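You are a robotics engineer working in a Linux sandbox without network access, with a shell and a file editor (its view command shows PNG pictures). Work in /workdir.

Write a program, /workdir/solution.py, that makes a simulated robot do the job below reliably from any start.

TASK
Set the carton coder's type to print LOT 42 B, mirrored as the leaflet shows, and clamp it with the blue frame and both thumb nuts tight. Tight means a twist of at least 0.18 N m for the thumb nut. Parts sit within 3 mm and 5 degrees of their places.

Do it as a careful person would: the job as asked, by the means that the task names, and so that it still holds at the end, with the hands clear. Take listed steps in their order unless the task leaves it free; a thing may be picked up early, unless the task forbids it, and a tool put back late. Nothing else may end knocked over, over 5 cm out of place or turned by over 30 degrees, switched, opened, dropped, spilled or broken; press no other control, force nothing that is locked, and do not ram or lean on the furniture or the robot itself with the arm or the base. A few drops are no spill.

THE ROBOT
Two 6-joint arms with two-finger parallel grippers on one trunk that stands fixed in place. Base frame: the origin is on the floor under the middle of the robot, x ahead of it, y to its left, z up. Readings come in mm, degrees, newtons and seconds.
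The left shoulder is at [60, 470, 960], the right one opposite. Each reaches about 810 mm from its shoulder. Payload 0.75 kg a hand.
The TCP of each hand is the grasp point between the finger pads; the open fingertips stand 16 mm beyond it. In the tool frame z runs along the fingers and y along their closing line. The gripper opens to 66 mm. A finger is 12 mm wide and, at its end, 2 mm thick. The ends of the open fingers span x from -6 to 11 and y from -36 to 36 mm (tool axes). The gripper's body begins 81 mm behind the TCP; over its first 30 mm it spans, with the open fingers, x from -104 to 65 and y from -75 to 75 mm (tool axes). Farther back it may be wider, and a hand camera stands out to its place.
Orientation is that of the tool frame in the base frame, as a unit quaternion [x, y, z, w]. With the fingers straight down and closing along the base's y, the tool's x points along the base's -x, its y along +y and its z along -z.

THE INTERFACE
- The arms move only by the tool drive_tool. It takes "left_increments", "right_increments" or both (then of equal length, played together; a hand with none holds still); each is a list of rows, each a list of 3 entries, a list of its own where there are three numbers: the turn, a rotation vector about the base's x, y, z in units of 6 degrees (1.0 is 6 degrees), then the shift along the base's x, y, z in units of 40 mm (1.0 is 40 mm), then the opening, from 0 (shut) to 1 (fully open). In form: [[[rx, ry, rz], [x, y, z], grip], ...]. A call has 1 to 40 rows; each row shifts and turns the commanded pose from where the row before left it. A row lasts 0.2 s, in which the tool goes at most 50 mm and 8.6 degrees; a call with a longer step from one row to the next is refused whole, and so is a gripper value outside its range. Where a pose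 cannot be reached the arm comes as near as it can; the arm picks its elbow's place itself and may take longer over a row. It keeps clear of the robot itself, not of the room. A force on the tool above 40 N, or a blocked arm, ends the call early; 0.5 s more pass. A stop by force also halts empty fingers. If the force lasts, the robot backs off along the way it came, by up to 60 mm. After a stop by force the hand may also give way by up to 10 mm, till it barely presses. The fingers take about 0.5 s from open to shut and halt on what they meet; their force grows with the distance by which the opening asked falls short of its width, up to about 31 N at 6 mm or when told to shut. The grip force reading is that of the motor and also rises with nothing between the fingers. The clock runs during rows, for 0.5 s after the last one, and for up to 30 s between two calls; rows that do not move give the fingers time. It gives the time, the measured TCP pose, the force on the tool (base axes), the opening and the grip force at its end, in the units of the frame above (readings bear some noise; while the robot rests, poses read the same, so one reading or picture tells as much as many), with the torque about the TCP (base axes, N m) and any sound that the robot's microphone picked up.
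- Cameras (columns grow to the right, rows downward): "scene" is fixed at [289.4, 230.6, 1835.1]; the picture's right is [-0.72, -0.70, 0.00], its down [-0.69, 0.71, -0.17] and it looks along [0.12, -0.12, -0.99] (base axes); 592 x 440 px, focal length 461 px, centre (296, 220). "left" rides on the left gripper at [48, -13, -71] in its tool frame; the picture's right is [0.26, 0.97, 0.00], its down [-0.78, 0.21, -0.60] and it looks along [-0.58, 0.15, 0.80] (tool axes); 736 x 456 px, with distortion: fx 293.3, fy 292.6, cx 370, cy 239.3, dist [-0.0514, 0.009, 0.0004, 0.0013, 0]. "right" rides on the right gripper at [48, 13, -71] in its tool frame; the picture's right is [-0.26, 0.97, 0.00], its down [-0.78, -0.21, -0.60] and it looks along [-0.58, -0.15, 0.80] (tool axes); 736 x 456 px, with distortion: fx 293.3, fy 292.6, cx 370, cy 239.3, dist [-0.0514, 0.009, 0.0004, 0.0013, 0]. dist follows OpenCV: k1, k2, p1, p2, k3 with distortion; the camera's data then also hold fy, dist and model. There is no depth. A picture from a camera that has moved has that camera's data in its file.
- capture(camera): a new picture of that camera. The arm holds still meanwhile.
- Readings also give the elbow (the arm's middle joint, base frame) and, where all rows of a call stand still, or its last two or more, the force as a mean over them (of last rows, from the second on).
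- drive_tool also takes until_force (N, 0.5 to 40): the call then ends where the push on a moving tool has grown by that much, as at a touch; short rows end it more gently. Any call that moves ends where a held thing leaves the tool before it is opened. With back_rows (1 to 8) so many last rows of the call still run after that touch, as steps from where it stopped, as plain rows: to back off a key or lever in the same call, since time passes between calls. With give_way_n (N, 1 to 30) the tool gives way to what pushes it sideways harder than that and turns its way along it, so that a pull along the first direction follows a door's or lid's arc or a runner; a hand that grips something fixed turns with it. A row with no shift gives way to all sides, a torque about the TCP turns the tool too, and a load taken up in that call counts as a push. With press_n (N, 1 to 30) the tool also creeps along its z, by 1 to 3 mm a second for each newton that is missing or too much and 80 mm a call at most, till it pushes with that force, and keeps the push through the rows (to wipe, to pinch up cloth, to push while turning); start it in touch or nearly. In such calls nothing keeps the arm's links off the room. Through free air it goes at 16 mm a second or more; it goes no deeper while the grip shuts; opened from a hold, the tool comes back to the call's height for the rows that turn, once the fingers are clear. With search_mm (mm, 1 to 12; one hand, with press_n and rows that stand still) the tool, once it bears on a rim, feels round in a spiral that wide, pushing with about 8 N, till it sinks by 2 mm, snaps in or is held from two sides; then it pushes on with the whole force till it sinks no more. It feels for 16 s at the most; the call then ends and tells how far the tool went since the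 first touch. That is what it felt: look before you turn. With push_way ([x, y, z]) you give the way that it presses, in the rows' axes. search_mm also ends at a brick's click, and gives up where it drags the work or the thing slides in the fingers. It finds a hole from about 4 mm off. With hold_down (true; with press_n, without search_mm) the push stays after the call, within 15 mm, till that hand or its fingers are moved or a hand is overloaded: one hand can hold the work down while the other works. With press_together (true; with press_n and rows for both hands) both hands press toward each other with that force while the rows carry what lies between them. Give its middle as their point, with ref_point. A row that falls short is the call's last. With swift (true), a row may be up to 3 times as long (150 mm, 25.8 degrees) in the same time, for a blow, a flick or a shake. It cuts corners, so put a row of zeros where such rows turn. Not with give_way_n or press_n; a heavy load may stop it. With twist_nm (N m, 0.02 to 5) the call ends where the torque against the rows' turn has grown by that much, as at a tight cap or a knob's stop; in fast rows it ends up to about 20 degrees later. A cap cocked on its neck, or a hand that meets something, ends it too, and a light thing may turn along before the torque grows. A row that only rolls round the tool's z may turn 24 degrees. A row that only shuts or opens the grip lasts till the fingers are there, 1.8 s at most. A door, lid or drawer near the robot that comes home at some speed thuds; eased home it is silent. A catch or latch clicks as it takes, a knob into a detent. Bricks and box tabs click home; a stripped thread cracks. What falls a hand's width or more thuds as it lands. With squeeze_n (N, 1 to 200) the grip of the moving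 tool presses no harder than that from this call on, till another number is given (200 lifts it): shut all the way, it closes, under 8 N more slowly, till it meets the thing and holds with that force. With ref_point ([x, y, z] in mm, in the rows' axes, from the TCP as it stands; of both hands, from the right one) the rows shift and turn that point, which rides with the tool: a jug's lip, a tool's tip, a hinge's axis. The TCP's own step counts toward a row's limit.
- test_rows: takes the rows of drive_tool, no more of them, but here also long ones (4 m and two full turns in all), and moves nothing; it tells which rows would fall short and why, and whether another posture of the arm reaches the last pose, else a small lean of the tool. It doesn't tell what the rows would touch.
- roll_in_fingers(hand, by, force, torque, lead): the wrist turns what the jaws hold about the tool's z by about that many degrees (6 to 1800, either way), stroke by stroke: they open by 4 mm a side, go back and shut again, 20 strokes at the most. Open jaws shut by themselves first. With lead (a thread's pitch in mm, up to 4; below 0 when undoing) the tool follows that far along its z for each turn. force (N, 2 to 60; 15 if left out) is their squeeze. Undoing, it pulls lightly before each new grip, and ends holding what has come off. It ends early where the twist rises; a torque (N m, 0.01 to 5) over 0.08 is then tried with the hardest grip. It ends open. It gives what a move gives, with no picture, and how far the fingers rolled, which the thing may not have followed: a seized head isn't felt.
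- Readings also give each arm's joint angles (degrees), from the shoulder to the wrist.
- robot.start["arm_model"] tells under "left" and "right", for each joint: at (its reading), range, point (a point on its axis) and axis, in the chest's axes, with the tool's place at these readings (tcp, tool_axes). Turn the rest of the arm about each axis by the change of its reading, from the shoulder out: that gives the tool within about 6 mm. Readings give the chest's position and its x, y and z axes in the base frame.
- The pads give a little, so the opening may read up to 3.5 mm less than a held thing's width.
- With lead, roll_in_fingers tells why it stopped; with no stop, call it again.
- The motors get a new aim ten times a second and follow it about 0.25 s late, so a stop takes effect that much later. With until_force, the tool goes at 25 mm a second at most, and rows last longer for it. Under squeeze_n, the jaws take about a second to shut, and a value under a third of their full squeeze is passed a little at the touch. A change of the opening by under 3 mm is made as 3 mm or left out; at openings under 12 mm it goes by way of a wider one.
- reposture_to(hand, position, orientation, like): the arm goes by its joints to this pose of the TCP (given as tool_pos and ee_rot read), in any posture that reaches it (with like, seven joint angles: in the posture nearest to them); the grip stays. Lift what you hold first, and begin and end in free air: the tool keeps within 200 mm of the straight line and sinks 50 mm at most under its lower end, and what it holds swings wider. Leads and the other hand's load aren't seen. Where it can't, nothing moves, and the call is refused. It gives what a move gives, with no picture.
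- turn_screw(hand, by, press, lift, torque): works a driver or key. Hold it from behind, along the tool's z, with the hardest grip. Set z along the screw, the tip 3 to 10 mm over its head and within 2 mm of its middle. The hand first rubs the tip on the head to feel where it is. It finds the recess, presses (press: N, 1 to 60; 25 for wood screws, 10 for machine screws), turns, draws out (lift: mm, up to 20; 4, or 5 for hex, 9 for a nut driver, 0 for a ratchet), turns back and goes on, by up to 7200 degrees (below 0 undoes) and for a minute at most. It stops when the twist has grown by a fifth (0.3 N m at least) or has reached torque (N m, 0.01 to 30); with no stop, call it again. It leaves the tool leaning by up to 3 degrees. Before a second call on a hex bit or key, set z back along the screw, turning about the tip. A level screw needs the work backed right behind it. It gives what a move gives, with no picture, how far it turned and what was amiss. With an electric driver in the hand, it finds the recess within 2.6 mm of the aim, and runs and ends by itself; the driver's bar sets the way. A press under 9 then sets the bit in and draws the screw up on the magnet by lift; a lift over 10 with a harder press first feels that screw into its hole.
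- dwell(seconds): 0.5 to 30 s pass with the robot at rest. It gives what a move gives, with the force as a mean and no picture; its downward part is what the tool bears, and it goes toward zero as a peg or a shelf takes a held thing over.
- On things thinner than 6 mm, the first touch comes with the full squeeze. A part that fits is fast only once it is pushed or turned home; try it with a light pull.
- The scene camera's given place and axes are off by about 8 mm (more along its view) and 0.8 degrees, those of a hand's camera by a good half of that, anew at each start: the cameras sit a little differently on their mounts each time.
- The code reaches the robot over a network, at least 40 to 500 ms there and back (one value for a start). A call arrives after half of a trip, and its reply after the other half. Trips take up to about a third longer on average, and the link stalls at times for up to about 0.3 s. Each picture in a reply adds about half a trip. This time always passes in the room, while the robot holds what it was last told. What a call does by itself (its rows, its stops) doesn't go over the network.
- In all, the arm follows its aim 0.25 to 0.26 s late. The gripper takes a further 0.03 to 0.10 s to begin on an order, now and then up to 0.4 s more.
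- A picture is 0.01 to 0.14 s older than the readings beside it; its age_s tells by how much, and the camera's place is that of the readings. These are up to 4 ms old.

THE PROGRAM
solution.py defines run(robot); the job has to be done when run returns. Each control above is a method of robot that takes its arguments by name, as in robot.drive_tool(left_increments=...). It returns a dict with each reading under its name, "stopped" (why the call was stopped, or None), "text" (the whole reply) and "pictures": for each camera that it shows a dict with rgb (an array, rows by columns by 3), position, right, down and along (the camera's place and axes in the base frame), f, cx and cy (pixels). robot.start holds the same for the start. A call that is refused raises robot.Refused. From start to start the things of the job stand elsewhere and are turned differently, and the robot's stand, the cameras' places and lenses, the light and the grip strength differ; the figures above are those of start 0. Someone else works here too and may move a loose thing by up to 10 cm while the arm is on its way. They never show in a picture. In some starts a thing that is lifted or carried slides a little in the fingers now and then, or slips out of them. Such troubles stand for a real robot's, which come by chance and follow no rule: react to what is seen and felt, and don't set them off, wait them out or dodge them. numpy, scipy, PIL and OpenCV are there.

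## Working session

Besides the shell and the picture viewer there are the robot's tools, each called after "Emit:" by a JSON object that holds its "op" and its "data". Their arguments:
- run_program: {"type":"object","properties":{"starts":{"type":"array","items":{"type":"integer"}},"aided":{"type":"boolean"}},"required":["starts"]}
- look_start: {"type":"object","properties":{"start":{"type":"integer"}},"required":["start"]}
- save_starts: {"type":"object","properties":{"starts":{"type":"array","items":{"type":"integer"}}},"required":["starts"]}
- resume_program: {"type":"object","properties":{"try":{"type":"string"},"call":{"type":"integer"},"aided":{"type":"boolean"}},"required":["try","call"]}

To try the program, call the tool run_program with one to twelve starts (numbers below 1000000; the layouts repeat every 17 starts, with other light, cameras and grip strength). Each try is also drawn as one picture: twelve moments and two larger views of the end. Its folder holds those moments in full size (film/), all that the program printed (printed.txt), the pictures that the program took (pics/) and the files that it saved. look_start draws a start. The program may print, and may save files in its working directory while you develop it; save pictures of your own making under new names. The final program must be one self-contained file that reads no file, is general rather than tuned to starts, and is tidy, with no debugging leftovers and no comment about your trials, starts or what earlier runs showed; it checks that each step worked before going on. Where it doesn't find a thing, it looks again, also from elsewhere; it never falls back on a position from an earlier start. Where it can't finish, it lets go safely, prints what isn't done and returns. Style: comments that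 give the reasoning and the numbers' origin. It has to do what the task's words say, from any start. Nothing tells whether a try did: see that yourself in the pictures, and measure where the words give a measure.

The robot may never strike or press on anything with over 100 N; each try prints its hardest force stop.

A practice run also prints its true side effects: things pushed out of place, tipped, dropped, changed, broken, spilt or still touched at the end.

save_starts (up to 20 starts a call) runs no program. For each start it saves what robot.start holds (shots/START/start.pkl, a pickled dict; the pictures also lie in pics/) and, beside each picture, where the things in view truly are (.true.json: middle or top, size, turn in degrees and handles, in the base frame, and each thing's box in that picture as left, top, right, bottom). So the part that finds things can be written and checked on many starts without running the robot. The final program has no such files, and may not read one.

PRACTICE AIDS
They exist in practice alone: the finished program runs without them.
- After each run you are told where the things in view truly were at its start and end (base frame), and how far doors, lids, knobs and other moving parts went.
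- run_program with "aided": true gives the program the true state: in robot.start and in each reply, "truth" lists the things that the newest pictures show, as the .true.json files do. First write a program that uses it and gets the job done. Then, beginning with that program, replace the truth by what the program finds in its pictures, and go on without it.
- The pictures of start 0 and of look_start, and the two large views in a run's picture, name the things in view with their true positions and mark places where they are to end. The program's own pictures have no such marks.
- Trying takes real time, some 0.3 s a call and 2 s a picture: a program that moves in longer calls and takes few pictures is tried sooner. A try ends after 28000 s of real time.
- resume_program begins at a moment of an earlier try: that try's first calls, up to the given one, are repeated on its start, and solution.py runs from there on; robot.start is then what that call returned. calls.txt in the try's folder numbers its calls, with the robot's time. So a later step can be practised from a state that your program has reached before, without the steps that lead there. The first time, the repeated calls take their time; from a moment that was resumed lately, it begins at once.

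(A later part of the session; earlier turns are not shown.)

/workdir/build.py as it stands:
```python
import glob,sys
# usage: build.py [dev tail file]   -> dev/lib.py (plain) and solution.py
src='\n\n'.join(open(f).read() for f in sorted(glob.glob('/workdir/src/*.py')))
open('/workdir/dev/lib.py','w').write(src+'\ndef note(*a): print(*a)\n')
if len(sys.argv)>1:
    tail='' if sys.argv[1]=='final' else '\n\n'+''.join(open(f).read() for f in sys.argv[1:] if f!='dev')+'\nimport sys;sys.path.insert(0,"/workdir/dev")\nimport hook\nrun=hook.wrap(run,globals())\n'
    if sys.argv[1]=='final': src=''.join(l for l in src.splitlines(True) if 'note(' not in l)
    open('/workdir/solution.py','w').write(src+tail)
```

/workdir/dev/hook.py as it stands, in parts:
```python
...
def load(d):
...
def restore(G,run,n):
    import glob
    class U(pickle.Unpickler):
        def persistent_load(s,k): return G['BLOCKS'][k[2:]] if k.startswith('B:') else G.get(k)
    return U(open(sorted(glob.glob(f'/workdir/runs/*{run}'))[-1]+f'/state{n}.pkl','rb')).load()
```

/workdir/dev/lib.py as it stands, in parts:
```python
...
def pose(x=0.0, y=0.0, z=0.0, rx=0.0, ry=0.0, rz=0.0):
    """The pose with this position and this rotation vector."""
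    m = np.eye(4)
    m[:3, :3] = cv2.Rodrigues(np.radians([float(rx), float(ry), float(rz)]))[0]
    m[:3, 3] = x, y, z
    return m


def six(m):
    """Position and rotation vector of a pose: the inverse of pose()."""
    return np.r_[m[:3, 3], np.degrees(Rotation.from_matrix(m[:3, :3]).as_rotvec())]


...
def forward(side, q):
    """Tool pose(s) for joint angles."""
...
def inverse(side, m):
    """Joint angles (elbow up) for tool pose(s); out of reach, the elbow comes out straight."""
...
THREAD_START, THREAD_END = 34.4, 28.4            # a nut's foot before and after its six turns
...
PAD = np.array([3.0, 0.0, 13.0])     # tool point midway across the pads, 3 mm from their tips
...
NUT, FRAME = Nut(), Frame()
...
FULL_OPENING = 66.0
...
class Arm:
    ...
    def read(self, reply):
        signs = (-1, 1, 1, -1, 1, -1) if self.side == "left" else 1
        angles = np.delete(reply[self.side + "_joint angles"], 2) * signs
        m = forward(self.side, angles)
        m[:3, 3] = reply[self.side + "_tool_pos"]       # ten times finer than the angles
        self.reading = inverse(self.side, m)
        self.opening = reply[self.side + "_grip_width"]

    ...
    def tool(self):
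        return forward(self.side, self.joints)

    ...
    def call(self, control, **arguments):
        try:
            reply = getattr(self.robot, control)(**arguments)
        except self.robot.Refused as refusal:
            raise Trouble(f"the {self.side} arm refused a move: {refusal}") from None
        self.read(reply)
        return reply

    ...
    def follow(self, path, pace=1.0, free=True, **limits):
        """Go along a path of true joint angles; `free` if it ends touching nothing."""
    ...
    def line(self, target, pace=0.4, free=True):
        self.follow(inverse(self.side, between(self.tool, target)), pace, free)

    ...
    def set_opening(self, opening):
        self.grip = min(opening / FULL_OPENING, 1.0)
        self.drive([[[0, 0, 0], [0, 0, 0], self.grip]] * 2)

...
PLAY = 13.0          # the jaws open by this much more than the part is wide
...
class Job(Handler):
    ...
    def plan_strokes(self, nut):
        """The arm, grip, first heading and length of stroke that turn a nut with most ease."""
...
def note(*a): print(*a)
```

View /workdir/tmp/a.png

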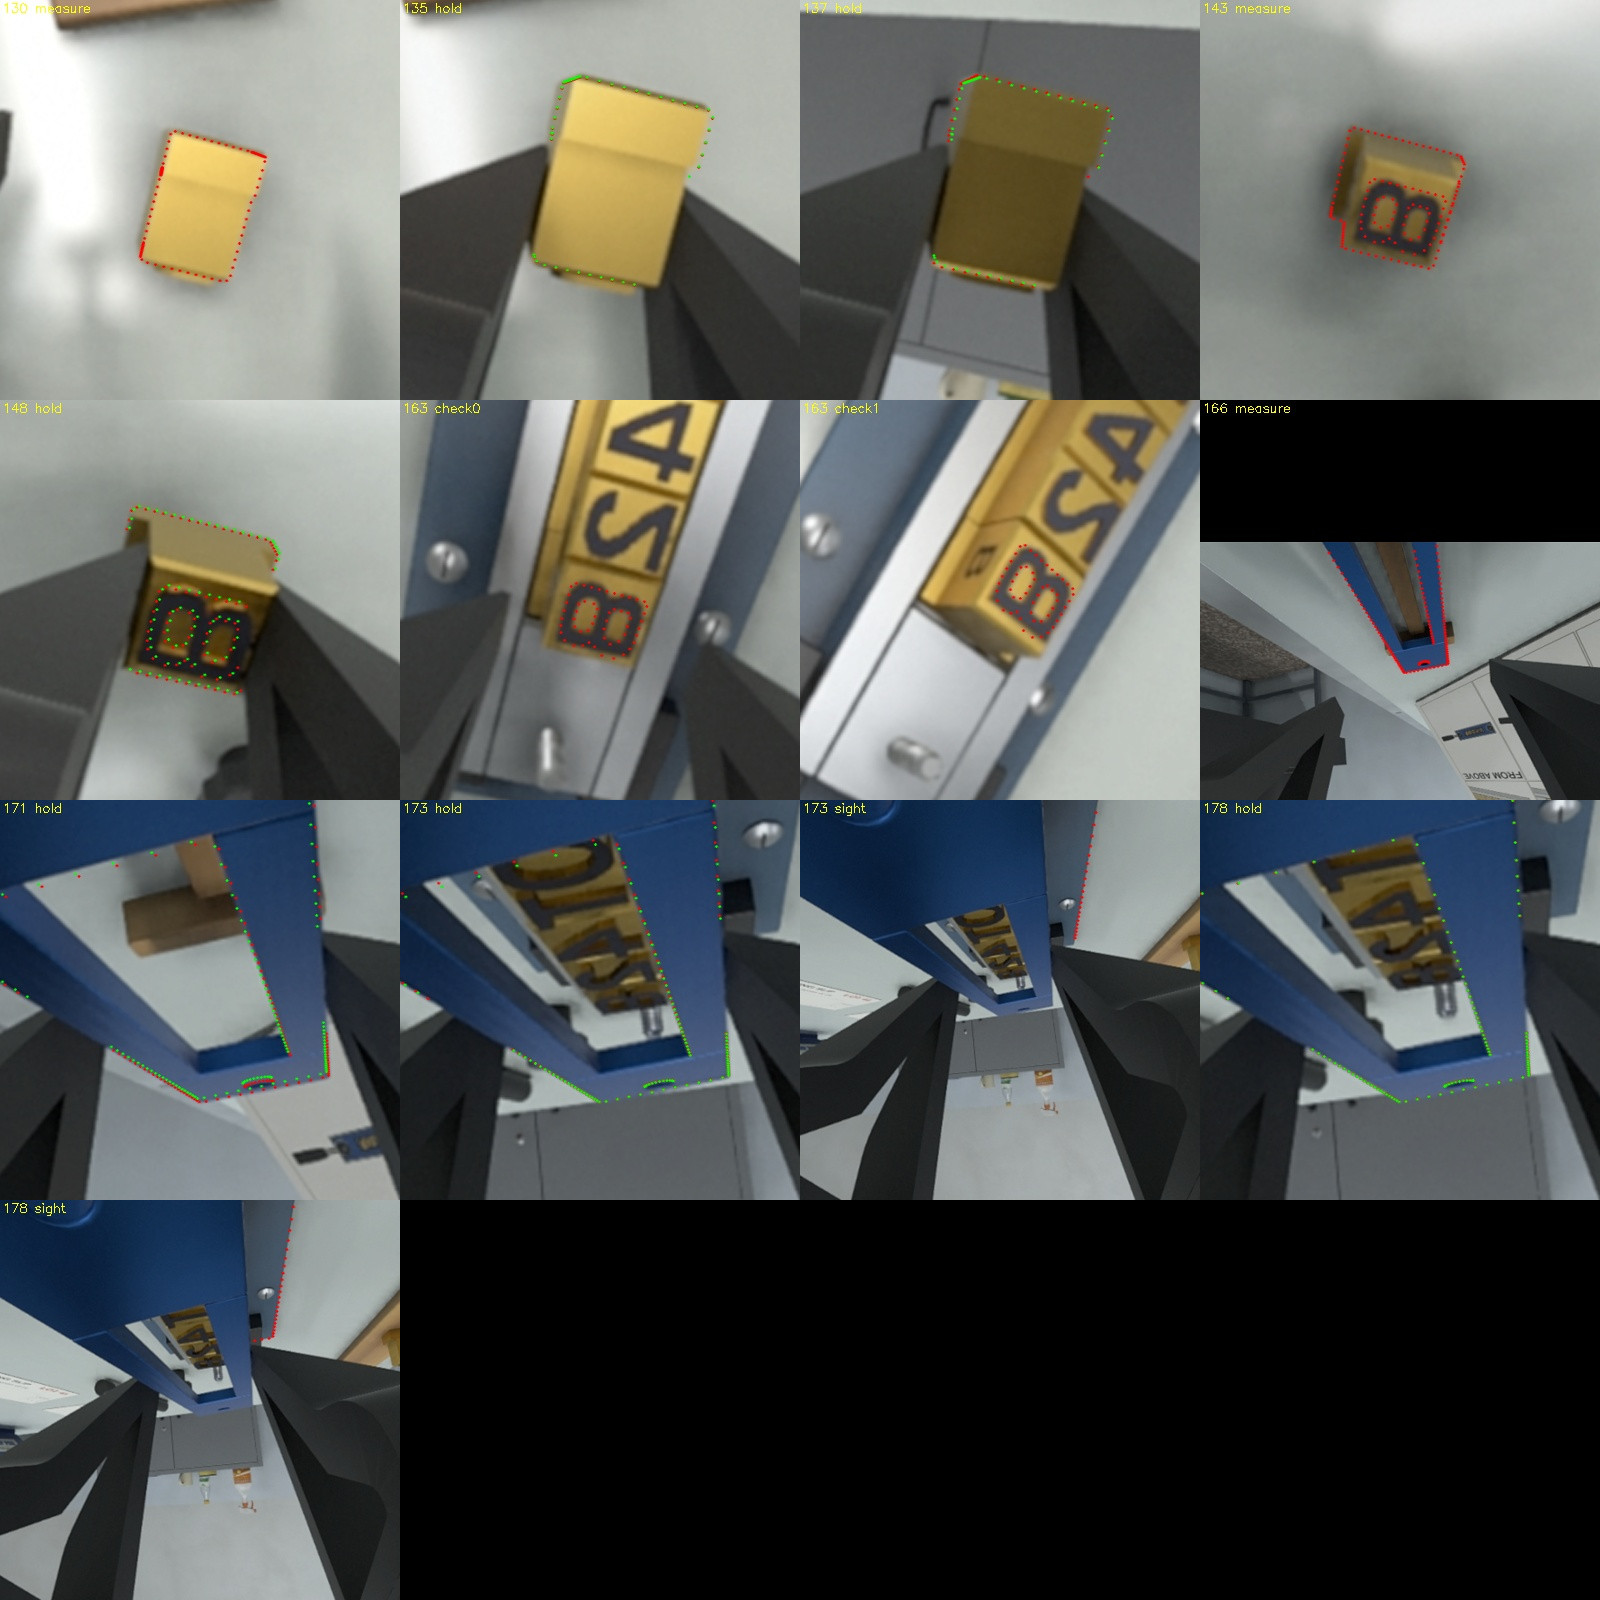

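```bash
cd /workdir && ./o 028_start8 'spot|STATE' 400 | grep -n "" | sed -n '70,150p' | cut -c1-140
```

```text
70:[195 399s] seat [-0.96 0.41 -0.14 -0.09 0. -0. ] 24.60
71:[196 401s] seat [0.2 1.05 -0.57 0.23 -0.21 0.25] 24.60
72:[202 409s] inspect nut 0.97 149 [-0.9 -0.09 0.47 -0.17 0.34 1.85]
73:[202 409s] strokes right 0.00 180 0.27
74:[205 421s] measure nut 0.83 60 [0.59 1.14 0.53 0.16 0.04 -1.83]
75:[208 431s] 180.00 0 [2.6 -0.6 0.8 0.2 -0. 0.5] 24.80 [([72.0, -5.0, 47.0], 93.0, 0)]
76:[212 448s] 360.00 0 [0.1 -0.3 -0.5 -0.1 0.2 0.2] 24.80 [([72.0, -5.0, 47.0], -86.0, 0)]
77:[216 464s] 540.00 0 [2.6 -0.3 -0.3 0.4 -0.3 0.1] 24.60 [([72.0, -5.0, 46.0], 97.0, 0)]
78:[220 478s] 720.00 0 [1.6 -0.4 0.4 0.1 0. 0.4] 24.60 [([72.0, -5.0, 46.0], -80.0, 0)]
79:[224 493s] 900.00 0 [2.1 -0.7 -0.2 0. -0. 0.4] 24.40 [([71.0, -5.0, 45.0], 103.0, 0)]
80:[228 508s] 1080.00 0 [1.9 -0.7 0.1 -0.1 0. 0.3] 24.40 [([71.0, -5.0, 45.0], -77.0, 0)]
81:[232 523s] 1260.00 0 [2.1 -0.4 0.6 0.1 0. 0.3] 24.40 [([72.0, -5.0, 44.0], 104.0, 0)]
82:[236 539s] 1440.00 0 [1.4 -0.3 0.6 0. 0.1 0.4] 24.40 [([72.0, -5.0, 44.0], -75.0, 0)]
83:[240 554s] 1620.00 0 [3.3 -0.6 0.5 0.2 -0.3 0.7] 24.40 [([72.0, -5.0, 43.0], 105.0, 0)]
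84:[244 570s] 1800.00 0 [2.5 -0.6 0.3 0.1 -0.1 0.7] 24.40 [([71.0, -5.0, 43.0], -74.0, 0)]
85:[248 583s] 1908.00 0 [2. -1.2 0.5 -0.2 -0.6 0. ] 24.40 [([72.0, -5.0, 42.0], 178.0, 0)]
86:[252 592s] 1933.00 0 [-0.2 -0.1 -0.2 0. -0.1 0.3] 25.10 [([72.0, -5.0, 42.0], 155.0, 0)]
87:[256 600s] 1958.00 0 [-0.8 0.3 0.6 -0.1 -0.1 0.1] 24.60 [([71.0, -5.0, 42.0], 135.0, 0)]
88:[260 608s] 1983.00 0 [-0.5 -0.2 0.8 0.2 -0. 0.4] 24.40 [([72.0, -5.0, 42.0], 110.0, 0)]
89:[264 615s] 2008.00 0 [0.3 -0.3 0.3 0.1 -0. 0.5] 24.60 [([72.0, -5.0, 42.0], 85.0, 0)]
90:[268 623s] 2033.00 0 [-1.1 -0.1 -1. 0. 0.1 0.4] 24.80 [([72.0, -5.0, 42.0], 61.0, 0)]
91:[272 631s] 2058.00 0 [0.5 -0.1 -0. -0.1 0.1 0.1] 24.80 [([72.0, -5.0, 42.0], 36.0, 0)]
92:[276 639s] 2083.00 0 [0.7 -0.1 1.5 -0.1 -0.1 0.5] 24.60 [([72.0, -5.0, 42.0], 12.0, 0)]
93:[280 646s] 2108.00 0 [-0.7 0.1 -0.2 0. -0.1 0.2] 24.40 [([72.0, -5.0, 42.0], -13.0, 0)]
94:[284 654s] 2133.00 0 [0.6 -0.1 0.1 -0.1 -0. 0.4] 24.60 [([72.0, -5.0, 42.0], -37.0, 0)]
95:[288 662s] 2158.00 0 [-0.5 -0.1 0.3 -0.1 0.1 0.5] 24.80 [([72.0, -5.0, 42.0], -62.0, 0)]
96:[292 669s] 2183.00 0 [-1.1 -0.2 0.2 -0. 0. 0.5] 25.10 [([72.0, -5.0, 42.0], -87.0, 0)]
97:[296 676s] 2208.00 0 [-0.1 0.1 0.7 0.1 -0.1 0.4] 24.80 [([72.0, -5.0, 42.0], -111.0, 0)]
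98:[300 684s] 2233.00 0 [0.7 -0.1 0.2 0.1 -0. 0.3] 24.60 [([72.0, -5.0, 41.0], -135.0, 0)]
99:[304 693s] 2258.00 0 [-1.9 0.5 0.4 0.1 -0. 0.2] 24.40 [([71.0, -5.0, 41.0], -159.0, 0)]
100:[308 701s] 2283.00 0 [2. -0.2 -0.1 0.2 -0.2 0.3] 24.80 [([72.0, -5.0, 41.0], -173.0, 0)]
101:[312 710s] 2308.00 0 [2.6 0. -0.1 0.2 -0.4 0.7] 24.60 [([71.0, -5.0, 41.0], 180.0, 0)]
102:[316 719s] 2333.00 0 [3.2 -0. -0.4 0.1 -0.4 0.7] 24.60 [([71.0, -5.0, 41.0], 178.0, 0)]
103:[320 727s] REPLY drive_tool stopped in row 8 (right hand): the torque grew by the amount asked; the commanded pose is now the measured o
104:[320 727s] 2353.34 1 [2.7 -0.3 -0.1 -0. -0.2 -0. ] 24.40 [([71.0, -5.0, 41.0], 177.0, 0)]
105:[325 735s] REPLY drive_tool stopped in row 9 (right hand): the torque grew by the amount asked; the commanded pose is now the measured o
106:[325 735s] 2375.18 1 [2.8 0.3 -2.5 0.1 -0.2 -0. ] 24.40 [([71.0, -5.0, 41.0], 176.0, 0)]
107:[330 744s] 2400.18 0 [4.1 -0.5 -1.2 -0.1 -0.6 0.4] 24.40 [([72.0, -5.0, 41.0], 175.0, 0)]
108:[334 753s] 2425.18 0 [4.7 0.1 -0.8 0. -0.4 -0.2] 24.20 [([71.0, -5.0, 41.0], 174.0, 0)]
109:[338 762s] 2450.18 0 [2.5 0.3 -1. 0.1 -0.3 0.5] 24.40 [([71.0, -5.0, 41.0], 172.0, 0)]
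110:[342 770s] 2475.18 0 [4.1 -0. -0.8 0.1 -0.4 0.4] 24.40 [([71.0, -5.0, 41.0], 171.0, 0)]
111:[346 778s] 2500.18 0 [4.3 -0.2 0.2 0.2 -0.6 0.2] 24.40 [([72.0, -5.0, 41.0], 170.0, 0)]
112:[350 787s] 2525.18 0 [3.9 0.5 -0.2 0.3 -0.3 0.4] 24.40 [([71.0, -5.0, 41.0], 170.0, 0)]
113:[354 796s] 2550.18 0 [4.1 -0.1 -0.3 -0. -0.3 0.2] 24.40 [([71.0, -5.0, 41.0], 169.0, 0)]
114:[358 805s] 2575.18 0 [6.6 -0.7 0.7 0. -0.7 0.2] 23.90 [([72.0, -5.0, 41.0], 167.0, 0)]
115:[362 812s] 2600.18 0 [3.2 -0.6 -0.6 -0.1 -0.2 0.3] 24.40 [([71.0, -6.0, 41.0], 167.0, 0)]
116:[368 820s] inspect nut 0.82 122 [-2.04 1.4 -1.69 1.41 -1.01 -4.79]
117:[368 820s] TROUBLE the nut does not sit in its place
118:[378 834s] parts A 0.79 0, 7 0.77 0, 1 0.77 1, nut 0.88 4,
119:[378 834s] plan nut left 7 37.50 0.38 0.46 0.00
120:[381 845s] measure nut 1.00 60 [0.22 0.53 0.94 0.08 -0.25 0.3 ]
121:[384 850s] at grip [-0.86 -0.21 0.85]
122:[385 852s] shut [-0.87 -0.34 0.75] 25.10 25.60
123:[387 854s] hold nut 1.00 [-0.23 -0.07 0.01] 1.00 [-0.16 -0.51 0.38]
124:[389 861s] hold nut 0.88 [-0.03 -0.06 0.02] 0.93 [-0.09 -0.41 -1.73]
125:[389 861s] sight 1.00 50 [0.41 -0.52 0.26 0.21 -0.11 -0.07]
126:[391 865s] seat [-6.82 5.29 17.54 1.71 1.26 0.61] 24.60
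127:[393 875s] seat [-0.72 2.6 17.37 0.3 0.55 0.1 ] 24.60
128:[395 889s] seat [-1.54 2.02 17.43 0.53 0.73 0.02] 24.60
129:[398 908s] seat [-2.57 1.96 17.57 0.36 0.66 0.23] 24.60
130:[400 910s] hold nut 0.93 [0. -0.11 0.03] 0.97 [-0.69 -3.33 -5.79]
131:[400 910s] sight 1.00 58 [-0.16 -0.74 0.29 0.04 -0.03 -0.13]
132:[402 914s] seat [-5.32 5.21 17.59 1.7 1.28 0.82] 24.60
133:[404 924s] seat [-1.53 2.54 17.5 0.64 0.85 0.15] 24.60
134:[406 938s] seat [0.44 2.21 17.45 0.24 0.61 -0.18] 24.60
135:[409 957s] seat [-1.93 1.54 17.58 0.32 0.51 0.1 ] 24.60
136:[411 958s] hold nut 0.85 [-0.25 -0.2 -0.03] 1.00 [-0.35 -1.89 -3.21]
137:[411 958s] sight 1.00 63 [-0.14 -0.77 0.4 -0.04 -0.03 -0.09]
138:[413 963s] seat [-5.83 5.95 18.89 1.92 1.19 0.71] 24.60
139:[415 972s] seat [-0.28 1.71 18.97 0.44 0.65 0.23] 24.60
140:[417 986s] seat [-0.29 2.51 19.14 0.31 0.55 0.27] 24.60
141:[420 1006s] seat [-0.39 2.17 19.08 0.17 0.24 0.05] 24.60
142:[420 1006s] TROUBLE the nut does not go over the stud
143:[423 1019s] put down [0.11 -1.15 2.9 ]
144:[444 1045s] parts A 0.79 0, 7 0.77 0, 1 0.77 1, nut 0.94 3,
145:[444 1045s] plan nut left 1 37.50 0.39 0.46 0.00
146:[446 1050s] measure nut 1.00 60 [0.3 -0.17 1.06 0.06 0.09 -0.24]
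147:[448 1054s] far off [-3.65 3.46 -4.96]
148:[450 1056s] REPLY drive_tool None ['left hand out of reach, approached as far as the arm can: row 2 (row 2: joint 2 at its end (1 is at 
149:[450 1056s] TROUBLE the left arm halted: out of reach
150:[471 1083s] parts A 0.79 0, 7 0.77 0, 1 0.77 1, nut 0.93 1,
```

```bash
cd /workdir && cat dev/tw.py; cat > dev/tw2.py <<'E'
import sys;sys.path.insert(0,'/workdir/dev')
import hook,glob,numpy as np,re
for R in sys.argv[1:]:
    d=sorted(glob.glob('/workdir/runs/*'+R))[-1]
    L={}
    for l in open(d+'/out.txt'):
        m=re.match(r'\[(\d+) \d+s\] ([\d.]+) ([01]) \[',l)
        if m:
            y=re.findall(r'\], (-?[\d.]+), \d+\)',l)
            L[int(m[1])]=(float(m[2]),int(m[3]),float(y[0]) if y else np.nan)
    prev=np.nan;out=[];last=0
    for n,(name,k,r) in enumerate(hook.load(d)):
        if n in L:
            h='left' if 'left_increments' in k else 'right'
            t,res,y=L[n]
            if t<last: print(R,' '.join(out));out=[]
            last=t
            if t>2080: out.append('%.0f%s/%.0f'%((prev-y+90)%360-90,'*'*res,100*r[h+'_wrist_torque'][2]))
            elif not out: out.append('%s F%.0f:'%(h[0],r[h+'_finger_force']))
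            prev=y
    print(R,' '.join(out))
E
python3 dev/tw2.py 028_start4 028_start6 028_start7 028_start8 028_start13 028_start14; grep -h "strokes" runs/028_*/out.txt
```

```text
import sys,re,glob
for r in sys.argv[1:]:
    d=sorted(glob.glob('/workdir/runs/*'+r))[-1];o='';prev=None
    for l in open(d+'/out.txt'):
        if ' strokes ' in l: o+='\n'+r+l.strip()+': ';prev=None;pt=0
        m=re.match(r'\[\d+ \d+s\] ([\d.]+) (-?[\d.]+) \[(.*?)\] ([\d.]+) (.*)',l)
        if m:
            T=eval(m[5]);y=T[0][1] if T else None;t=float(m[1])
            slip='' if prev is None or y is None else '%d'%round(((t-pt)-(prev-y)+180)%360-180)
            o+=' %s%d%s'%('%d:'%t if round(t-1872)%100==0 else '',round(float(m[2])*100),'s'+slip if slip and abs(int(slip))>1 else '');prev=y;pt=t
            if T and T[0][2]>1: o+='T%d'%T[0][2]
        m=re.match(r'\[\d+ \d+s\] back (-?[\d.]+)',l)
        if m: o+='/%d'%round(-float(m[1])*100)
    print(o)
028_start4 r F34: 24/8 24/12 24/6 25/11 25/12 25/15 24/16 7*/-21 9*/-24 3/27 5/24 2*/-27 3/24 3/26 2/34 2/33 1*/2 2*/-7 1/44 1*/-7 1*/-27 1/34 1/35 1/43
028_start4 r F33: 25/11 24/11 24/12 24/14 24/21 19/11 4*/-24 3*/-28 1*/-35 6*/-29 3*/-27 4*/-19
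028_start6 r F33: 25/9 24/14 24/4 26/11 24/12 25/14 21/19 18/35 3/28 1/20 2/9 1*/-26 1/35 0*/-25 2/38 0*/-33 0*/-34 0*/-31 0*/-26
028_start6 l F33: 25/18 25/14 14*/-14 24/20 24/31 2*/-23 23*/6 6*/-5 2/29 1*/4 3*/-38
028_start7 r F33: 25/5 26/8 25/6 24/10 24/4 9*/-17 19/15 18*/-22 -1*/-37 6/31 0*/-27 0*/-31 1*/-35
028_start7 l F33: 24/11 24/9 26/14 25/17 24/16 16*/-33 1*/-38 20*/-30 1*/-41 3*/-41 1*/-29
028_start8 r F24: 24/7 25/9 24/10 25/6 25/3 24/10 24/13 24/13 14/22 7/24 2/25 1*/-20 1*/-25 1/29 1/25 2/20 1/25 1/20 0/24 1/22 2/31 0/23
028_start13 r F21: 24/13 25/7 26/9 25/5 24/6 22/8 24/13 3/17 16/20 0*/-32 1*/-20 1*/-14 1/19 -1*/-29 1*/-25 -1*/-30
028_start13 l F21: 27/9 26/11 23/6 16/16 6*/-15 22/18 13/11 14*/-17 2/15 1/20 10/21 1/14 12/19 1/25 1/25 1/34 1/23 1/21 0*/-28 0*/-23 1*/-30 0/36 1/21
028_start14 r F23: 25/10 26/12 25/12 24/10 24/9 24/21 8/9 4*/-32 10/25 0*/-34 2/31 3*/-2 1/22 0*/-34 2*/0 1/24 1/24 0*/-27 1/14 0/23 1/18 1/21 0*/-15 1/21
028_start14 l F23: 25/15 24/16 21/9 25/18 22/26 9/25 3/18 8/18 2/18 2/25 2/18 1/22 0*/-15 7/28 1/38 1/28 0/31 1/32 0/26 1/34 1/25 0/22
[289 638s] strokes right -22.50 45 1.58
[588 1296s] strokes left -22.50 90 1.15
[223 475s] strokes right -15.00 90 0.91
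[230 491s] strokes right -15.00 90 0.91
[584 1270s] strokes left 0.00 180 0.25
[258 616s] strokes right 0.00 180 0.25
[508 1270s] strokes right -22.50 60 1.23
[231 527s] strokes right 0.00 180 0.25
[412 989s] strokes left -15.00 90 0.72
[253 557s] strokes right -15.00 90 0.74
[452 1039s] strokes left -22.50 60 1.23
[202 409s] strokes right 0.00 180 0.27
```

```bash
cd /workdir && ./o 028_start14 'spot|STATE|[0-9.]+ [01] |REPLY.*torque' 400 | grep -n "" | sed -n '84,150p' | cut -c1-140; grep -h "inspect" runs/028_*/out.txt | sed -E 's/ +/ /g' | grep -E "nut|frame" | cut -d' ' -f4- | sort | awk '{printf "%s | ", $0} NR%2==0{print ""}'
```

```text
84:[230 491s] inspect nut 0.89 131 [0.45 -0.03 0.19 1.16 0.54 -0.73]
85:[230 491s] strokes right -15.00 90 0.91
86:[232 495s] measure nut 0.85 63 [0.21 -0.87 -0.35 -0.26 0.21 -0.75]
87:[452 1029s] inspect nut 0.80 119 [-1.03 -0.46 -0.39 -1.1 0.26 0.54]
88:[452 1029s] plan nut left 0 7.50 0.03 0.02 0.00
89:[455 1042s] measure nut 0.94 68 [0.11 0.27 0.68 0.07 -0.01 0.21]
90:[457 1051s] far off [-0.11 4.05 -10.83]
91:[459 1054s] far off [0.45 -1.59 10.67]
92:[462 1058s] far off [2.18 -3.26 22.23]
93:[464 1060s] TROUBLE the left hand is held up 19 mm from its aim
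94:[479 1082s] parts 1 0.80 1, A 0.76 0, 7 0.75 2, nut 0.92 0,
95:[479 1082s] plan nut left 18 7.50 0.01 0.02 0.00
96:[481 1086s] measure nut 0.97 58 [0.43 -0.37 0.69 0.24 -0.29 0.59]
97:[482 1094s] far off [2.2 -1.09 7. ]
98:[487 1102s] at grip [-2.89 3.38 -4.88]
99:[488 1103s] far off [1.04 -1.08 8.6 ]
100:[492 1109s] far off [-0.34 -0.97 10.89]
101:[492 1109s] TROUBLE the left hand is held up 11 mm from its aim
102:[507 1130s] parts 1 0.80 1, A 0.76 0, 7 0.76 1, nut 0.94 1,
103:[507 1130s] plan nut left 18 7.50 0.01 0.02 0.00
104:[509 1134s] measure nut 0.98 59 [0.35 -0.79 0.51 0.04 -0.2 1.08]
105:[514 1148s] far off [-3.52 3.19 -7.23]
106:[514 1148s] at grip [-3.52 3.19 -7.23]
107:[517 1152s] far off [-2.36 3.26 -11.73]
108:[519 1154s] far off [-2.47 3.59 -8.32]
109:[521 1157s] far off [-2.67 3.58 -13.83]
110:[521 1157s] TROUBLE the left hand is held up 15 mm from its aim
111:[536 1177s] parts 1 0.80 1, A 0.76 0, 7 0.74 2, nut 0.93 0,
112:[536 1177s] plan nut left 18 7.50 0.02 0.02 0.00
113:[538 1182s] measure nut 0.94 68 [0.11 -0.36 0.97 -0.02 -0.26 1. ]
114:[541 1193s] far off [2.35 -3.57 16.79]
115:[543 1196s] far off [1.05 -2.14 13.02]
116:[545 1198s] far off [-1.56 1.51 -8.69]
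117:[547 1200s] far off [2.55 -4.23 21.57]
118:[547 1200s] TROUBLE the left hand is held up 22 mm from its aim
119:[562 1221s] parts 1 0.80 1, A 0.76 0, 7 0.77 1, nut 0.93 1,
120:[562 1221s] plan nut left 21 7.50 0.01 0.02 0.00
121:[565 1232s] measure nut 0.96 69 [0.66 -0.83 0.41 -0.43 -0.16 -0.01]
122:[568 1248s] at grip [-0.48 1.56 0.29]
123:[571 1253s] shut [1.61 -1.14 1.12] 24.50 25.60
124:[573 1255s] hold nut 0.85 [1.01 0. 0.01] 0.85 [0.93 0.13 1.67]
125:[575 1258s] hold nut 0.77 [-0.03 0.01 0.01] 0.81 [-0.03 0. 1.19]
126:[575 1258s] sight 1.00 75 [0.08 0.07 -0.13 -0.49 -0.03 -0.04]
127:[577 1262s] seat [-0.01 -0.48 -0.28 -0.39 0.02 -0.99] 24.50
128:[578 1263s] seat [0.09 -0.34 -0.38 -0.12 -0.12 -0.93] 24.50
129:[584 1270s] inspect nut 0.93 123 [-0.41 -0.09 -0.61 0.64 0.38 -3.11]
130:[584 1270s] strokes left 0.00 180 0.25
131:[586 1273s] measure nut 0.81 58 [0.57 -0.23 0.29 -0.3 -0.48 0.12]
132:[748 1697s] inspect nut 0.83 122 [1.31 0.4 0.03 -0.02 -1.83 0.44]
frame 0.95 306 [ 0.8 -1.54 -0.37 0.57 0.14 -0.14] | frame 0.96 304 [ 0.62 -1.57 -0.78 0.14 -0.52 0.25] | 
frame 0.98 314 [-1.15 -1.51 -1.11 1.6 0.42 -0.06] | frame 0.98 322 [ 0.4 -0.6 -1.2 0.27 -0.04 0.26] | 
frame 0.98 356 [-1.28 -0.33 -0.77 2.73 -0.69 -0.05] | frame 0.99 335 [ 0.31 -1.22 -0.85 0.56 0.21 0.01] | 
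frame 0.99 360 [-1.18 0.97 -1.51 -0.65 -0.03 0.12] | nut 0.70 93 [ 1.15 0.86 -0.49 2.84 -0.85 3.88] | 
nut 0.73 96 [-1.51 -0.37 0.26 -0.36 1.85 0.56] | nut 0.77 111 [-1. 0.12 -0.94 1.39 1.43 -2.02] | 
nut 0.78 103 [-0.9 -0.21 0.03 0.99 1.34 -1.27] | nut 0.79 120 [-1.39 0. -0.93 0.18 0.33 2.55] | 
nut 0.80 119 [-1.03 -0.46 -0.39 -1.1 0.26 0.54] | nut 0.81 119 [ 0.04 -0.6 -0.67 0.01 1.6 0.84] | 
nut 0.82 122 [-2.04 1.4 -1.69 1.41 -1.01 -4.79] | nut 0.82 123 [-0.18 -0.07 -1.5 -0.39 0.36 0.54] | 
nut 0.83 122 [ 1.31 0.4 0.03 -0.02 -1.83 0.44] | nut 0.83 124 [-0.72 -0.46 -1.25 -0.5 0.7 0.51] | 
nut 0.83 125 [ 0.52 -0.2 -0.39 -0.19 0.02 0.15] | nut 0.86 125 [ 0.16 -0.46 -0.88 0.7 0.12 -0.2 ] | 
nut 0.87 117 [-0.75 0.25 -0.35 -1.27 1.7 -0.05] | nut 0.89 131 [ 0.45 -0.03 0.19 1.16 0.54 -0.73] | 
nut 0.90 121 [ 1.49 1.15 0.48 0.8 -2.18 0.18] | nut 0.90 136 [ 0.11 -0.24 -0.76 0.16 -0.05 1.55] | 
nut 0.92 136 [ 0.85 0.13 -1.28 -1.48 0.77 -0.22] | nut 0.93 114 [-0.92 0.15 0.12 -0.63 2.45 -1.09] | 
nut 0.93 123 [-0.41 -0.09 -0.61 0.64 0.38 -3.11] | nut 0.93 138 [-1.54 -0.35 0.76 -0.95 1.88 1.07] | 
nut 0.97 118 [-0.6 -0.8 0.58 -0.56 0.73 1.1 ] | nut 0.97 149 [-0.9 -0.09 0.47 -0.17 0.34 1.85] | 
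```

```bash
cd /workdir && cat dev/t_res.py; ls dev; cat dev/ed.py; ls runs/028_start8/state* runs/028_start7/state*; grep -E "^\[[0-9]+ [0-9]+s\] (19|20|21)[0-9.]+ [01] " runs/028_start7/out.txt | cut -c1-110 | head -12; sed -n 284,292p runs/028_start8/calls.txt
```

```text
def resumed(robot):
    import hook
    r,n=open('/workdir/tmp/resume.txt').read().split();j=hook.restore(globals(),r,int(n));REC.n=int(n);return j
def run(robot):
    j=resumed(robot);j.work();note('STATE',j)
__pycache__
calls.py
dbg.py
dry.py
ed.py
feas.py
hook.py
kin.py
lib.py
moves.py
replay.py
t_nut.py
t_nut2.py
t_nut3.py
t_res.py
t_survey.py
t_tru.py
truth.py
tw.py
tw2.py
vis.py
def sub(f,a,b):
    f='/workdir/src/'+f+'.py';s=open(f).read();assert s.count(a)==1,(f,s.count(a),a[:60]);open(f,'w').write(s.replace(a,b))
def span(f,a,z,b):
    "replace from a up to (not including) z"
    f='/workdir/src/'+f+'.py';s=open(f).read();assert s.count(a)==1,(f,s.count(a),a[:60]);i=s.index(a);j=s.index(z,i+1) if z else len(s);open(f,'w').write(s[:i]+b+s[j:])
runs/028_start7/state104.pkl
runs/028_start7/state113.pkl
runs/028_start7/state127.pkl
runs/028_start7/state135.pkl
runs/028_start7/state149.pkl
runs/028_start7/state156.pkl
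runs/028_start7/state171.pkl
runs/028_start7/state179.pkl
runs/028_start7/state194.pkl
runs/028_start7/state240.pkl
runs/028_start7/state253.pkl
runs/028_start7/state431.pkl
runs/028_start7/state441.pkl
runs/028_start7/state452.pkl
runs/028_start7/state662.pkl
runs/028_start7/state84.pkl
runs/028_start7/state91.pkl
runs/028_start8/state105.pkl
runs/028_start8/state118.pkl
runs/028_start8/state125.pkl
runs/028_start8/state138.pkl
runs/028_start8/state145.pkl
runs/028_start8/state160.pkl
runs/028_start8/state168.pkl
runs/028_start8/state181.pkl
runs/028_start8/state189.pkl
runs/028_start8/state202.pkl
runs/028_start8/state368.pkl
runs/028_start8/state387.pkl
runs/028_start8/state420.pkl
runs/028_start8/state450.pkl
runs/028_start8/state474.pkl
runs/028_start8/state498.pkl
runs/028_start8/state526.pkl
runs/028_start8/state554.pkl
runs/028_start8/state587.pkl
runs/028_start8/state615.pkl
runs/028_start8/state649.pkl
runs/028_start8/state673.pkl
runs/028_start8/state697.pkl
runs/028_start8/state723.pkl
runs/028_start8/state756.pkl
runs/028_start8/state78.pkl
runs/028_start8/state785.pkl
runs/028_start8/state818.pkl
runs/028_start8/state85.pkl
runs/028_start8/state98.pkl
[343 829s] 1915.00 0 [-0.7  0.6  0.5  0.2  0.6  0.2] 24.10 [([68.0, 4.0, 43.0], -39.0, 0)]
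[347 837s] 1940.00 0 [ 0.   0.9 -1.6 -0.   0.3 -0.1] 24.40 [([68.0, 4.0, 43.0], -66.0, 0)]
[351 847s] 1965.00 0 [-0.9  0.8  0.8  0.1  0.5  0.2] 24.60 [([68.0, 4.0, 43.0], -91.0, 0)]
[355 856s] 1990.00 0 [-0.   0.9  0.4  0.1  0.6  0.2] 24.80 [([68.0, 5.0, 43.0], -116.0, 0)]
[359 864s] 2015.00 0 [-1.1  0.7  0.5  0.2  0.4  0.1] 24.80 [([68.0, 4.0, 43.0], -141.0, 0)]
[363 872s] 2040.00 0 [-0.6  0.4  0.3  0.   0.2  0.4] 24.60 [([68.0, 4.0, 43.0], -166.0, 0)]
[367 880s] 2065.00 0 [ 0.2  0.5  0.2 -0.2  0.1 -0.2] 24.10 [([68.0, 4.0, 43.0], 169.0, 0)]
[371 889s] 2090.00 0 [0.3 0.7 0.3 0.2 0.2 0.1] 24.40 [([68.0, 4.0, 43.0], 144.0, 0)]
[375 896s] 2115.00 0 [0.2 1.2 0.4 0.1 0.1 0.2] 24.60 [([68.0, 5.0, 43.0], 118.0, 0)]
[379 905s] 2140.00 0 [-0.2  0.4  1.   0.1  0.1  0.2] 24.80 [([68.0, 4.0, 43.0], 93.0, 0)]
[383 913s] 2165.00 0 [-0.1  1.1  0.6  0.   0.   0.4] 24.80 [([68.0, 5.0, 43.0], 69.0, 0)]
[387 921s] 2190.00 0 [-0.8  0.8  0.6 -0.   0.2  0.3] 24.60 [([68.0, 4.0, 43.0], 45.0, 0)]
284 653.7 s drive_tool
285 654.9 s drive_tool
286 657.1 s drive_tool
287 658.3 s drive_tool
288 661.5 s drive_tool
289 662.7 s drive_tool
290 664.9 s drive_tool
291 666.1 s drive_tool
292 669.3 s drive_tool
```

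```bash
cd /workdir && cat > dev/t_tw.py <<'E'
def resumed(robot):
    import hook
    r,n=open('/workdir/tmp/resume.txt').read().split();j=hook.restore(globals(),r,int(n));REC.n=int(n);return j
def rig(robot):
    j=resumed(robot);nut=j.fitted[-1]
    arm,grip,yaw,longest=j.plan_strokes(nut)
    arm.read(robot.start);arm.aim=None;arm.grip=(NUT.width+PLAY)/FULL_OPENING
    here=arm.tool@inv(grip);c=np.r_[nut.pose[:2,3],j.table+THREAD_END]
    note('here',here[:3,3],c)
    def place(a,press=0): return pose(c[0],c[1],c[2]-press,rz=yaw-a)
    def arc(a,b,press): return np.vstack([arm.joints,inverse(arm.side,np.array([place(t,press) for t in np.linspace(a,b,25)])@grip)])
    def Y():
        T=[t for t in REC.last.get('truth',[]) if 'nut' in t['name'] and norm(t['centre']-c)<40];return T[0]['yaw'] if T else np.nan
    def stroke(tag,by,pace,tw=None,a0=0):
        if a0: arm.follow(arc(0,a0,0))
        arm.set_opening(0);y0=Y();o=arm.opening;st=''
        try: arm.follow(arc(a0,a0+by,3),pace,free=False,**({'twist_nm':tw} if tw else {}))
        except Resisted: st='STOP'
        a=a0+by/2-six(inv(place(a0+by/2))@arm.tool@inv(grip))[5]
        note('X',tag,'pace',pace,'tw',tw,'hand %.0f'%(a-a0),'nut %.0f -> %.0f'%((y0-Y()+180)%360-180,Y()),'T',REC.last[arm.side+'_wrist_torque'][2],o,arm.opening,st)
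        arm.set_opening(NUT.width+PLAY);arm.follow(arc(a,0,0));return st
    return stroke
def run(robot):
    stroke=rig(robot)
    for tw in (.04,.08,.12,.16,.2,.24):
        n=0
        for k in range(7 if tw<.05 else 4):
            n+=bool(stroke('f',20,.15,tw))
            if n==2: break
    for pace in (.15,.15,.5,.5,1,1,1): stroke('wring',25,pace)
    for tw in (.04,.08,.12,.16,.2,.24,.28): stroke('undo',-20,.15,tw,20)
E
echo 028_start7 253 > tmp/resume.txt; python3 build.py dev/t_tw.py
```

```text
(no output)
```

Emit:
{"op": "resume_program", "data": {"try": "028_start7", "call": 389, "aided": true}}

```text
start 7: the program ran to its end; ended at 1307 s after 177 calls; force stops 0; side effects: none; picture: runs/029_start7/film.png
truly, at the start (base frame, mm): letter b type block middle [530.0, 203.0, 768.0], turned -89.0 degrees; figure two type block middle [528.0, 128.0, 768.0], turned -76.0 degrees; figure four type block middle [456.0, 51.0, 768.0], turned -172.0 degrees; word lot type block middle [451.0, 258.0, 768.0], turned 97.0 degrees; clamp frame middle [366.0, -210.0, 770.0], turned -88.0 degrees; thumb nut middle [458.0, 113.0, 767.0], turned -41.0 degrees; thumb nut middle [320.0, 173.0, 767.0], turned 27.0 degrees; figure seven type block middle [394.0, -1.0, 776.0], turned -88.0 degrees; frame rest middle [366.0, -210.0, 761.0], turned -88.0 degrees; letter a type block middle [386.0, 205.0, 776.0], turned -88.0 degrees; figure one type block middle [390.0, 90.0, 776.0], turned -88.0 degrees; type holder middle [531.0, -65.0, 777.0], turned -88.0 degrees; type board middle [390.0, 105.0, 759.0], turned -88.0 degrees; marker cap middle [628.0, 238.0, 763.0], turned 10.0 degrees; marker pen middle [638.0, 187.0, 764.0], turned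 10.0 degrees; leaflet middle [591.0, -381.0, 888.0], turned -133.0 degrees
truly, at the end (base frame, mm): letter b type block middle [528.0, 15.0, 782.0], turned -88.0 degrees; figure two type block middle [529.0, -3.0, 782.0], turned -87.0 degrees; figure four type block middle [530.0, -18.0, 782.0], turned -88.0 degrees; word lot type block middle [531.0, -44.0, 782.0], turned -87.0 degrees; clamp frame middle [530.0, -19.0, 780.0], turned -87.0 degrees; thumb nut middle [533.0, -90.0, 794.0], turned -14.0 degrees; thumb nut middle [320.0, 173.0, 767.0], turned 27.0 degrees; type holder middle [532.0, -65.0, 777.0], turned -88.0 degrees; figure seven type block middle [394.0, -1.0, 776.0], turned -88.0 degrees; frame rest middle [365.0, -211.0, 761.0], turned -87.0 degrees; figure one type block middle [390.0, 90.0, 776.0], turned -88.0 degrees; type board middle [390.0, 105.0, 759.0], turned -88.0 degrees; rear open box lid middle [769.0, -142.0, 870.0], turned to 115.0 degrees (shut 0.0, open 115.0); rear open box tuck flap middle [749.0, -145.0, 927.0], turned to 62.0 degrees (shut 10.0, open 80.0); leaflet middle [591.0, -381.0, 888.0], turned -133.0 degrees; marker pen middle [638.0, 187.0, 764.0], turned 10.0 degrees
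truly, parts that move: rear open box tuck flap turns from 10 (shut) to 80 (open) degrees: 62 at the start, 62 to 62 on the way, 62 at the end; rear open box lid turns from 0 (shut) to 115 (open) degrees: 115 at the start, 115 to 115 on the way, 115 at the end; rear open box right dust flap turns from 0 (shut) to 150 (open) degrees: 112 at the start, 112 to 112 on the way, 112 at the end
```

```bash
cd /workdir && grep -E "X|here|CRASH" runs/029*/out.txt | cut -d' ' -f3-
```

```text
here [527.4  -92.29 781.61] [528.22 -92.04 780.77]
X f pace 0.15 tw 0.04 hand 20 nut 19 -> 26 T 0.15 24.10 24.10 
X f pace 0.15 tw 0.04 hand 19 nut 18 -> 7 T 0.17 24.80 24.80 
X f pace 0.15 tw 0.04 hand 19 nut 9 -> -2 T 0.24 24.60 24.40 
X f pace 0.15 tw 0.04 hand 0 nut 0 -> -2 T -0.22 24.80 24.80 STOP
X f pace 0.15 tw 0.04 hand 19 nut 3 -> -5 T 0.18 24.80 24.10 
X f pace 0.15 tw 0.04 hand 20 nut 3 -> -8 T 0.22 24.80 24.40 
X f pace 0.15 tw 0.04 hand -0 nut 0 -> -8 T -0.14 24.60 24.60 STOP
X f pace 0.15 tw 0.08 hand 19 nut 3 -> -11 T 0.28 24.60 24.60 
X f pace 0.15 tw 0.08 hand 19 nut 4 -> -15 T 0.29 24.40 24.80 
X f pace 0.15 tw 0.08 hand 19 nut 4 -> -19 T 0.30 24.10 24.80 
X f pace 0.15 tw 0.08 hand 0 nut 0 -> -18 T -0.21 24.40 24.40 STOP
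X f pace 0.15 tw 0.12 hand 19 nut 4 -> -22 T 0.29 24.40 24.80 
X f pace 0.15 tw 0.12 hand 6 nut 0 -> -22 T -0.20 24.60 24.40 STOP
X f pace 0.15 tw 0.12 hand 1 nut 0 -> -22 T -0.33 24.60 24.60 STOP
X f pace 0.15 tw 0.16 hand 2 nut 0 -> -22 T -0.12 24.60 24.40 STOP
X f pace 0.15 tw 0.16 hand 19 nut 2 -> -24 T 0.36 24.60 24.80 
X f pace 0.15 tw 0.16 hand 19 nut 3 -> -27 T 0.39 24.80 24.60 
X f pace 0.15 tw 0.16 hand 19 nut 3 -> -29 T 0.43 24.80 24.40 
X f pace 0.15 tw 0.20 hand 1 nut 0 -> -28 T -0.21 24.80 24.80 STOP
X f pace 0.15 tw 0.20 hand 19 nut 3 -> -31 T 0.31 24.80 24.40 
X f pace 0.15 tw 0.20 hand 19 nut 2 -> -32 T 0.28 24.80 24.40 
X f pace 0.15 tw 0.20 hand 19 nut 1 -> -33 T 0.40 24.80 24.40 
X f pace 0.15 tw 0.24 hand 1 nut 0 -> -32 T -0.34 24.80 24.80 STOP
X f pace 0.15 tw 0.24 hand 19 nut 2 -> -34 T 0.29 24.80 24.40 
X f pace 0.15 tw 0.24 hand 19 nut 1 -> -34 T 0.30 24.80 24.10 
X f pace 0.15 tw 0.24 hand 1 nut 0 -> -34 T -0.20 24.80 24.80 STOP
X wring pace 0.15 tw None hand 24 nut 2 -> -36 T 0.38 24.80 24.40 
X wring pace 0.15 tw None hand 24 nut 2 -> -37 T 0.36 24.80 24.40 
X wring pace 0.50 tw None hand 24 nut 1 -> -38 T 0.41 24.60 24.40 
X wring pace 0.50 tw None hand 24 nut 1 -> -38 T 0.40 24.60 24.40 
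X wring pace 1 tw None hand 24 nut 1 -> -39 T 0.34 24.40 24.40 
X wring pace 1 tw None hand 24 nut 0 -> -39 T 0.37 24.40 24.40 
X wring pace 1 tw None hand 24 nut 1 -> -40 T 0.40 24.40 24.40 
X undo pace 0.15 tw 0.04 hand -19 nut -3 -> -37 T -0.22 24.60 24.60 
X undo pace 0.15 tw 0.08 hand -19 nut -3 -> -34 T -0.21 24.40 24.80 
X undo pace 0.15 tw 0.12 hand -20 nut -3 -> -31 T -0.29 24.10 24.80 
X undo pace 0.15 tw 0.16 hand -19 nut -4 -> -27 T -0.34 24.40 24.80 
X undo pace 0.15 tw 0.20 hand -19 nut -7 -> -20 T -0.33 24.60 24.40 
X undo pace 0.15 tw 0.24 hand -19 nut -4 -> -16 T -0.30 24.80 24.40 
X undo pace 0.15 tw 0.28 hand -19 nut -2 -> -14 T -0.26 24.80 24.40 
```

```bash
cd /workdir && python3 - <<'E'
s=open('dev/t_tw.py').read()
s=s[:s.index('    return stroke')]+'''
    def raw(by,step,tw=None,pre=0):
        arm.set_opening(0);y0=Y();o=arm.opening;t0=REC.last[arm.side+'_wrist_torque'][2];tm=REC.last['time']
        ref=(c+(0,0,18)-arm.tool[:3,3]).tolist();z=forward(arm.side,arm.reading)[:3,2]
        ref=(forward(arm.side,arm.reading)[:3,:3]@PAD).tolist()
        rows=[[[0,0,0],[0,0,0],0]]*pre+[[(z*step/6).tolist(),[0,0,0],0]]*int(by/step)
        r=arm.call('drive_tool',**{arm.side+'_increments':rows},ref_point=ref,**({'twist_nm':tw} if tw else {}));arm.aim=None
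        a=by/2-six(inv(place(by/2))@arm.tool@inv(grip))[5]
        T=[r[arm.side+'_wrist_torque'][2]];y1=Y()
        if not tw: T+=[arm.call('dwell',seconds=.5)[arm.side+'_wrist_torque'][2] for _ in range(4)]
        note('X step',step,'tw',tw,'hand %.0f'%a,'nut %.0f -> %.0f'%((y0-y1+180)%360-180,Y()),'T',t0,T,o,arm.opening,(r['stopped'] or '')[:18],'%.1fs'%(r['time']-tm))
        arm.set_opening(NUT.width+PLAY);arm.follow(arc(a,0,0))
    def roll(**k):
        y0=Y();r=arm.call('roll_in_fingers',hand=arm.side,**k);arm.aim=None
        note('X roll',k,'nut %.0f -> %.0f'%((y0-Y()+180)%360-180,Y()),[l for l in r['text'].split('\\n') if not l.startswith(('left_','right_','chest'))])
        arm.set_opening(NUT.width+PLAY);arm.line(place(0)@grip)
    return stroke,raw,roll
def run(robot):
    stroke,raw,roll=rig(robot)
    raw(16,2);raw(16,8);raw(24,4);raw(24,4)
    for step in (1,2,4,8): raw(16,step)
    for step in (1,2,4,8):
        for tw in (.1,.2,.3,.4): raw(24,step,tw)
    for t in (.1,.2,.3,.4): roll(by=30,force=60,torque=t,lead=1)
'''
open('dev/t_tw.py','w').write(s)
E
python3 build.py dev/t_tw.py
```

```text
(no output)
```

Emit:
{"op": "resume_program", "data": {"try": "028_start7", "call": 389, "aided": true}}

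```text
start 7: the program ran to its end; ended at 1241 s after 168 calls; force stops 0; side effects: none; picture: runs/030_start7/film.png
truly, at the start (base frame, mm): letter b type block middle [530.0, 203.0, 768.0], turned -89.0 degrees; figure two type block middle [528.0, 128.0, 768.0], turned -76.0 degrees; figure four type block middle [456.0, 51.0, 768.0], turned -172.0 degrees; word lot type block middle [451.0, 258.0, 768.0], turned 97.0 degrees; clamp frame middle [366.0, -210.0, 770.0], turned -88.0 degrees; thumb nut middle [458.0, 113.0, 767.0], turned -41.0 degrees; thumb nut middle [320.0, 173.0, 767.0], turned 27.0 degrees; figure seven type block middle [394.0, -1.0, 776.0], turned -88.0 degrees; frame rest middle [366.0, -210.0, 761.0], turned -88.0 degrees; letter a type block middle [386.0, 205.0, 776.0], turned -88.0 degrees; figure one type block middle [390.0, 90.0, 776.0], turned -88.0 degrees; type holder middle [531.0, -65.0, 777.0], turned -88.0 degrees; type board middle [390.0, 105.0, 759.0], turned -88.0 degrees; marker cap middle [628.0, 238.0, 763.0], turned 10.0 degrees; marker pen middle [638.0, 187.0, 764.0], turned 10.0 degrees; leaflet middle [591.0, -381.0, 888.0], turned -133.0 degrees
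truly, at the end (base frame, mm): letter b type block middle [528.0, 14.0, 782.0], turned -88.0 degrees; figure two type block middle [529.0, -3.0, 782.0], turned -88.0 degrees; figure four type block middle [530.0, -18.0, 782.0], turned -88.0 degrees; word lot type block middle [531.0, -44.0, 782.0], turned -88.0 degrees; clamp frame middle [530.0, -19.0, 780.0], turned -88.0 degrees; thumb nut middle [532.0, -90.0, 794.0], turned -24.0 degrees; thumb nut middle [320.0, 173.0, 767.0], turned 27.0 degrees; type holder middle [531.0, -65.0, 777.0], turned -88.0 degrees; figure seven type block middle [394.0, -1.0, 776.0], turned -88.0 degrees; frame rest middle [365.0, -211.0, 761.0], turned -87.0 degrees; figure one type block middle [390.0, 90.0, 776.0], turned -88.0 degrees; rear open box lid middle [769.0, -142.0, 870.0], turned to 115.0 degrees (shut 0.0, open 115.0); rear open box tuck flap middle [749.0, -145.0, 927.0], turned to 62.0 degrees (shut 10.0, open 80.0); type board middle [390.0, 105.0, 759.0], turned -88.0 degrees; leaflet middle [591.0, -381.0, 888.0], turned -133.0 degrees; marker pen middle [638.0, 187.0, 764.0], turned 10.0 degrees
truly, parts that move: rear open box lid turns from 0 (shut) to 115 (open) degrees: 115 at the start, 115 to 115 on the way, 115 at the end; rear open box tuck flap turns from 10 (shut) to 80 (open) degrees: 62 at the start, 62 to 62 on the way, 62 at the end
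```

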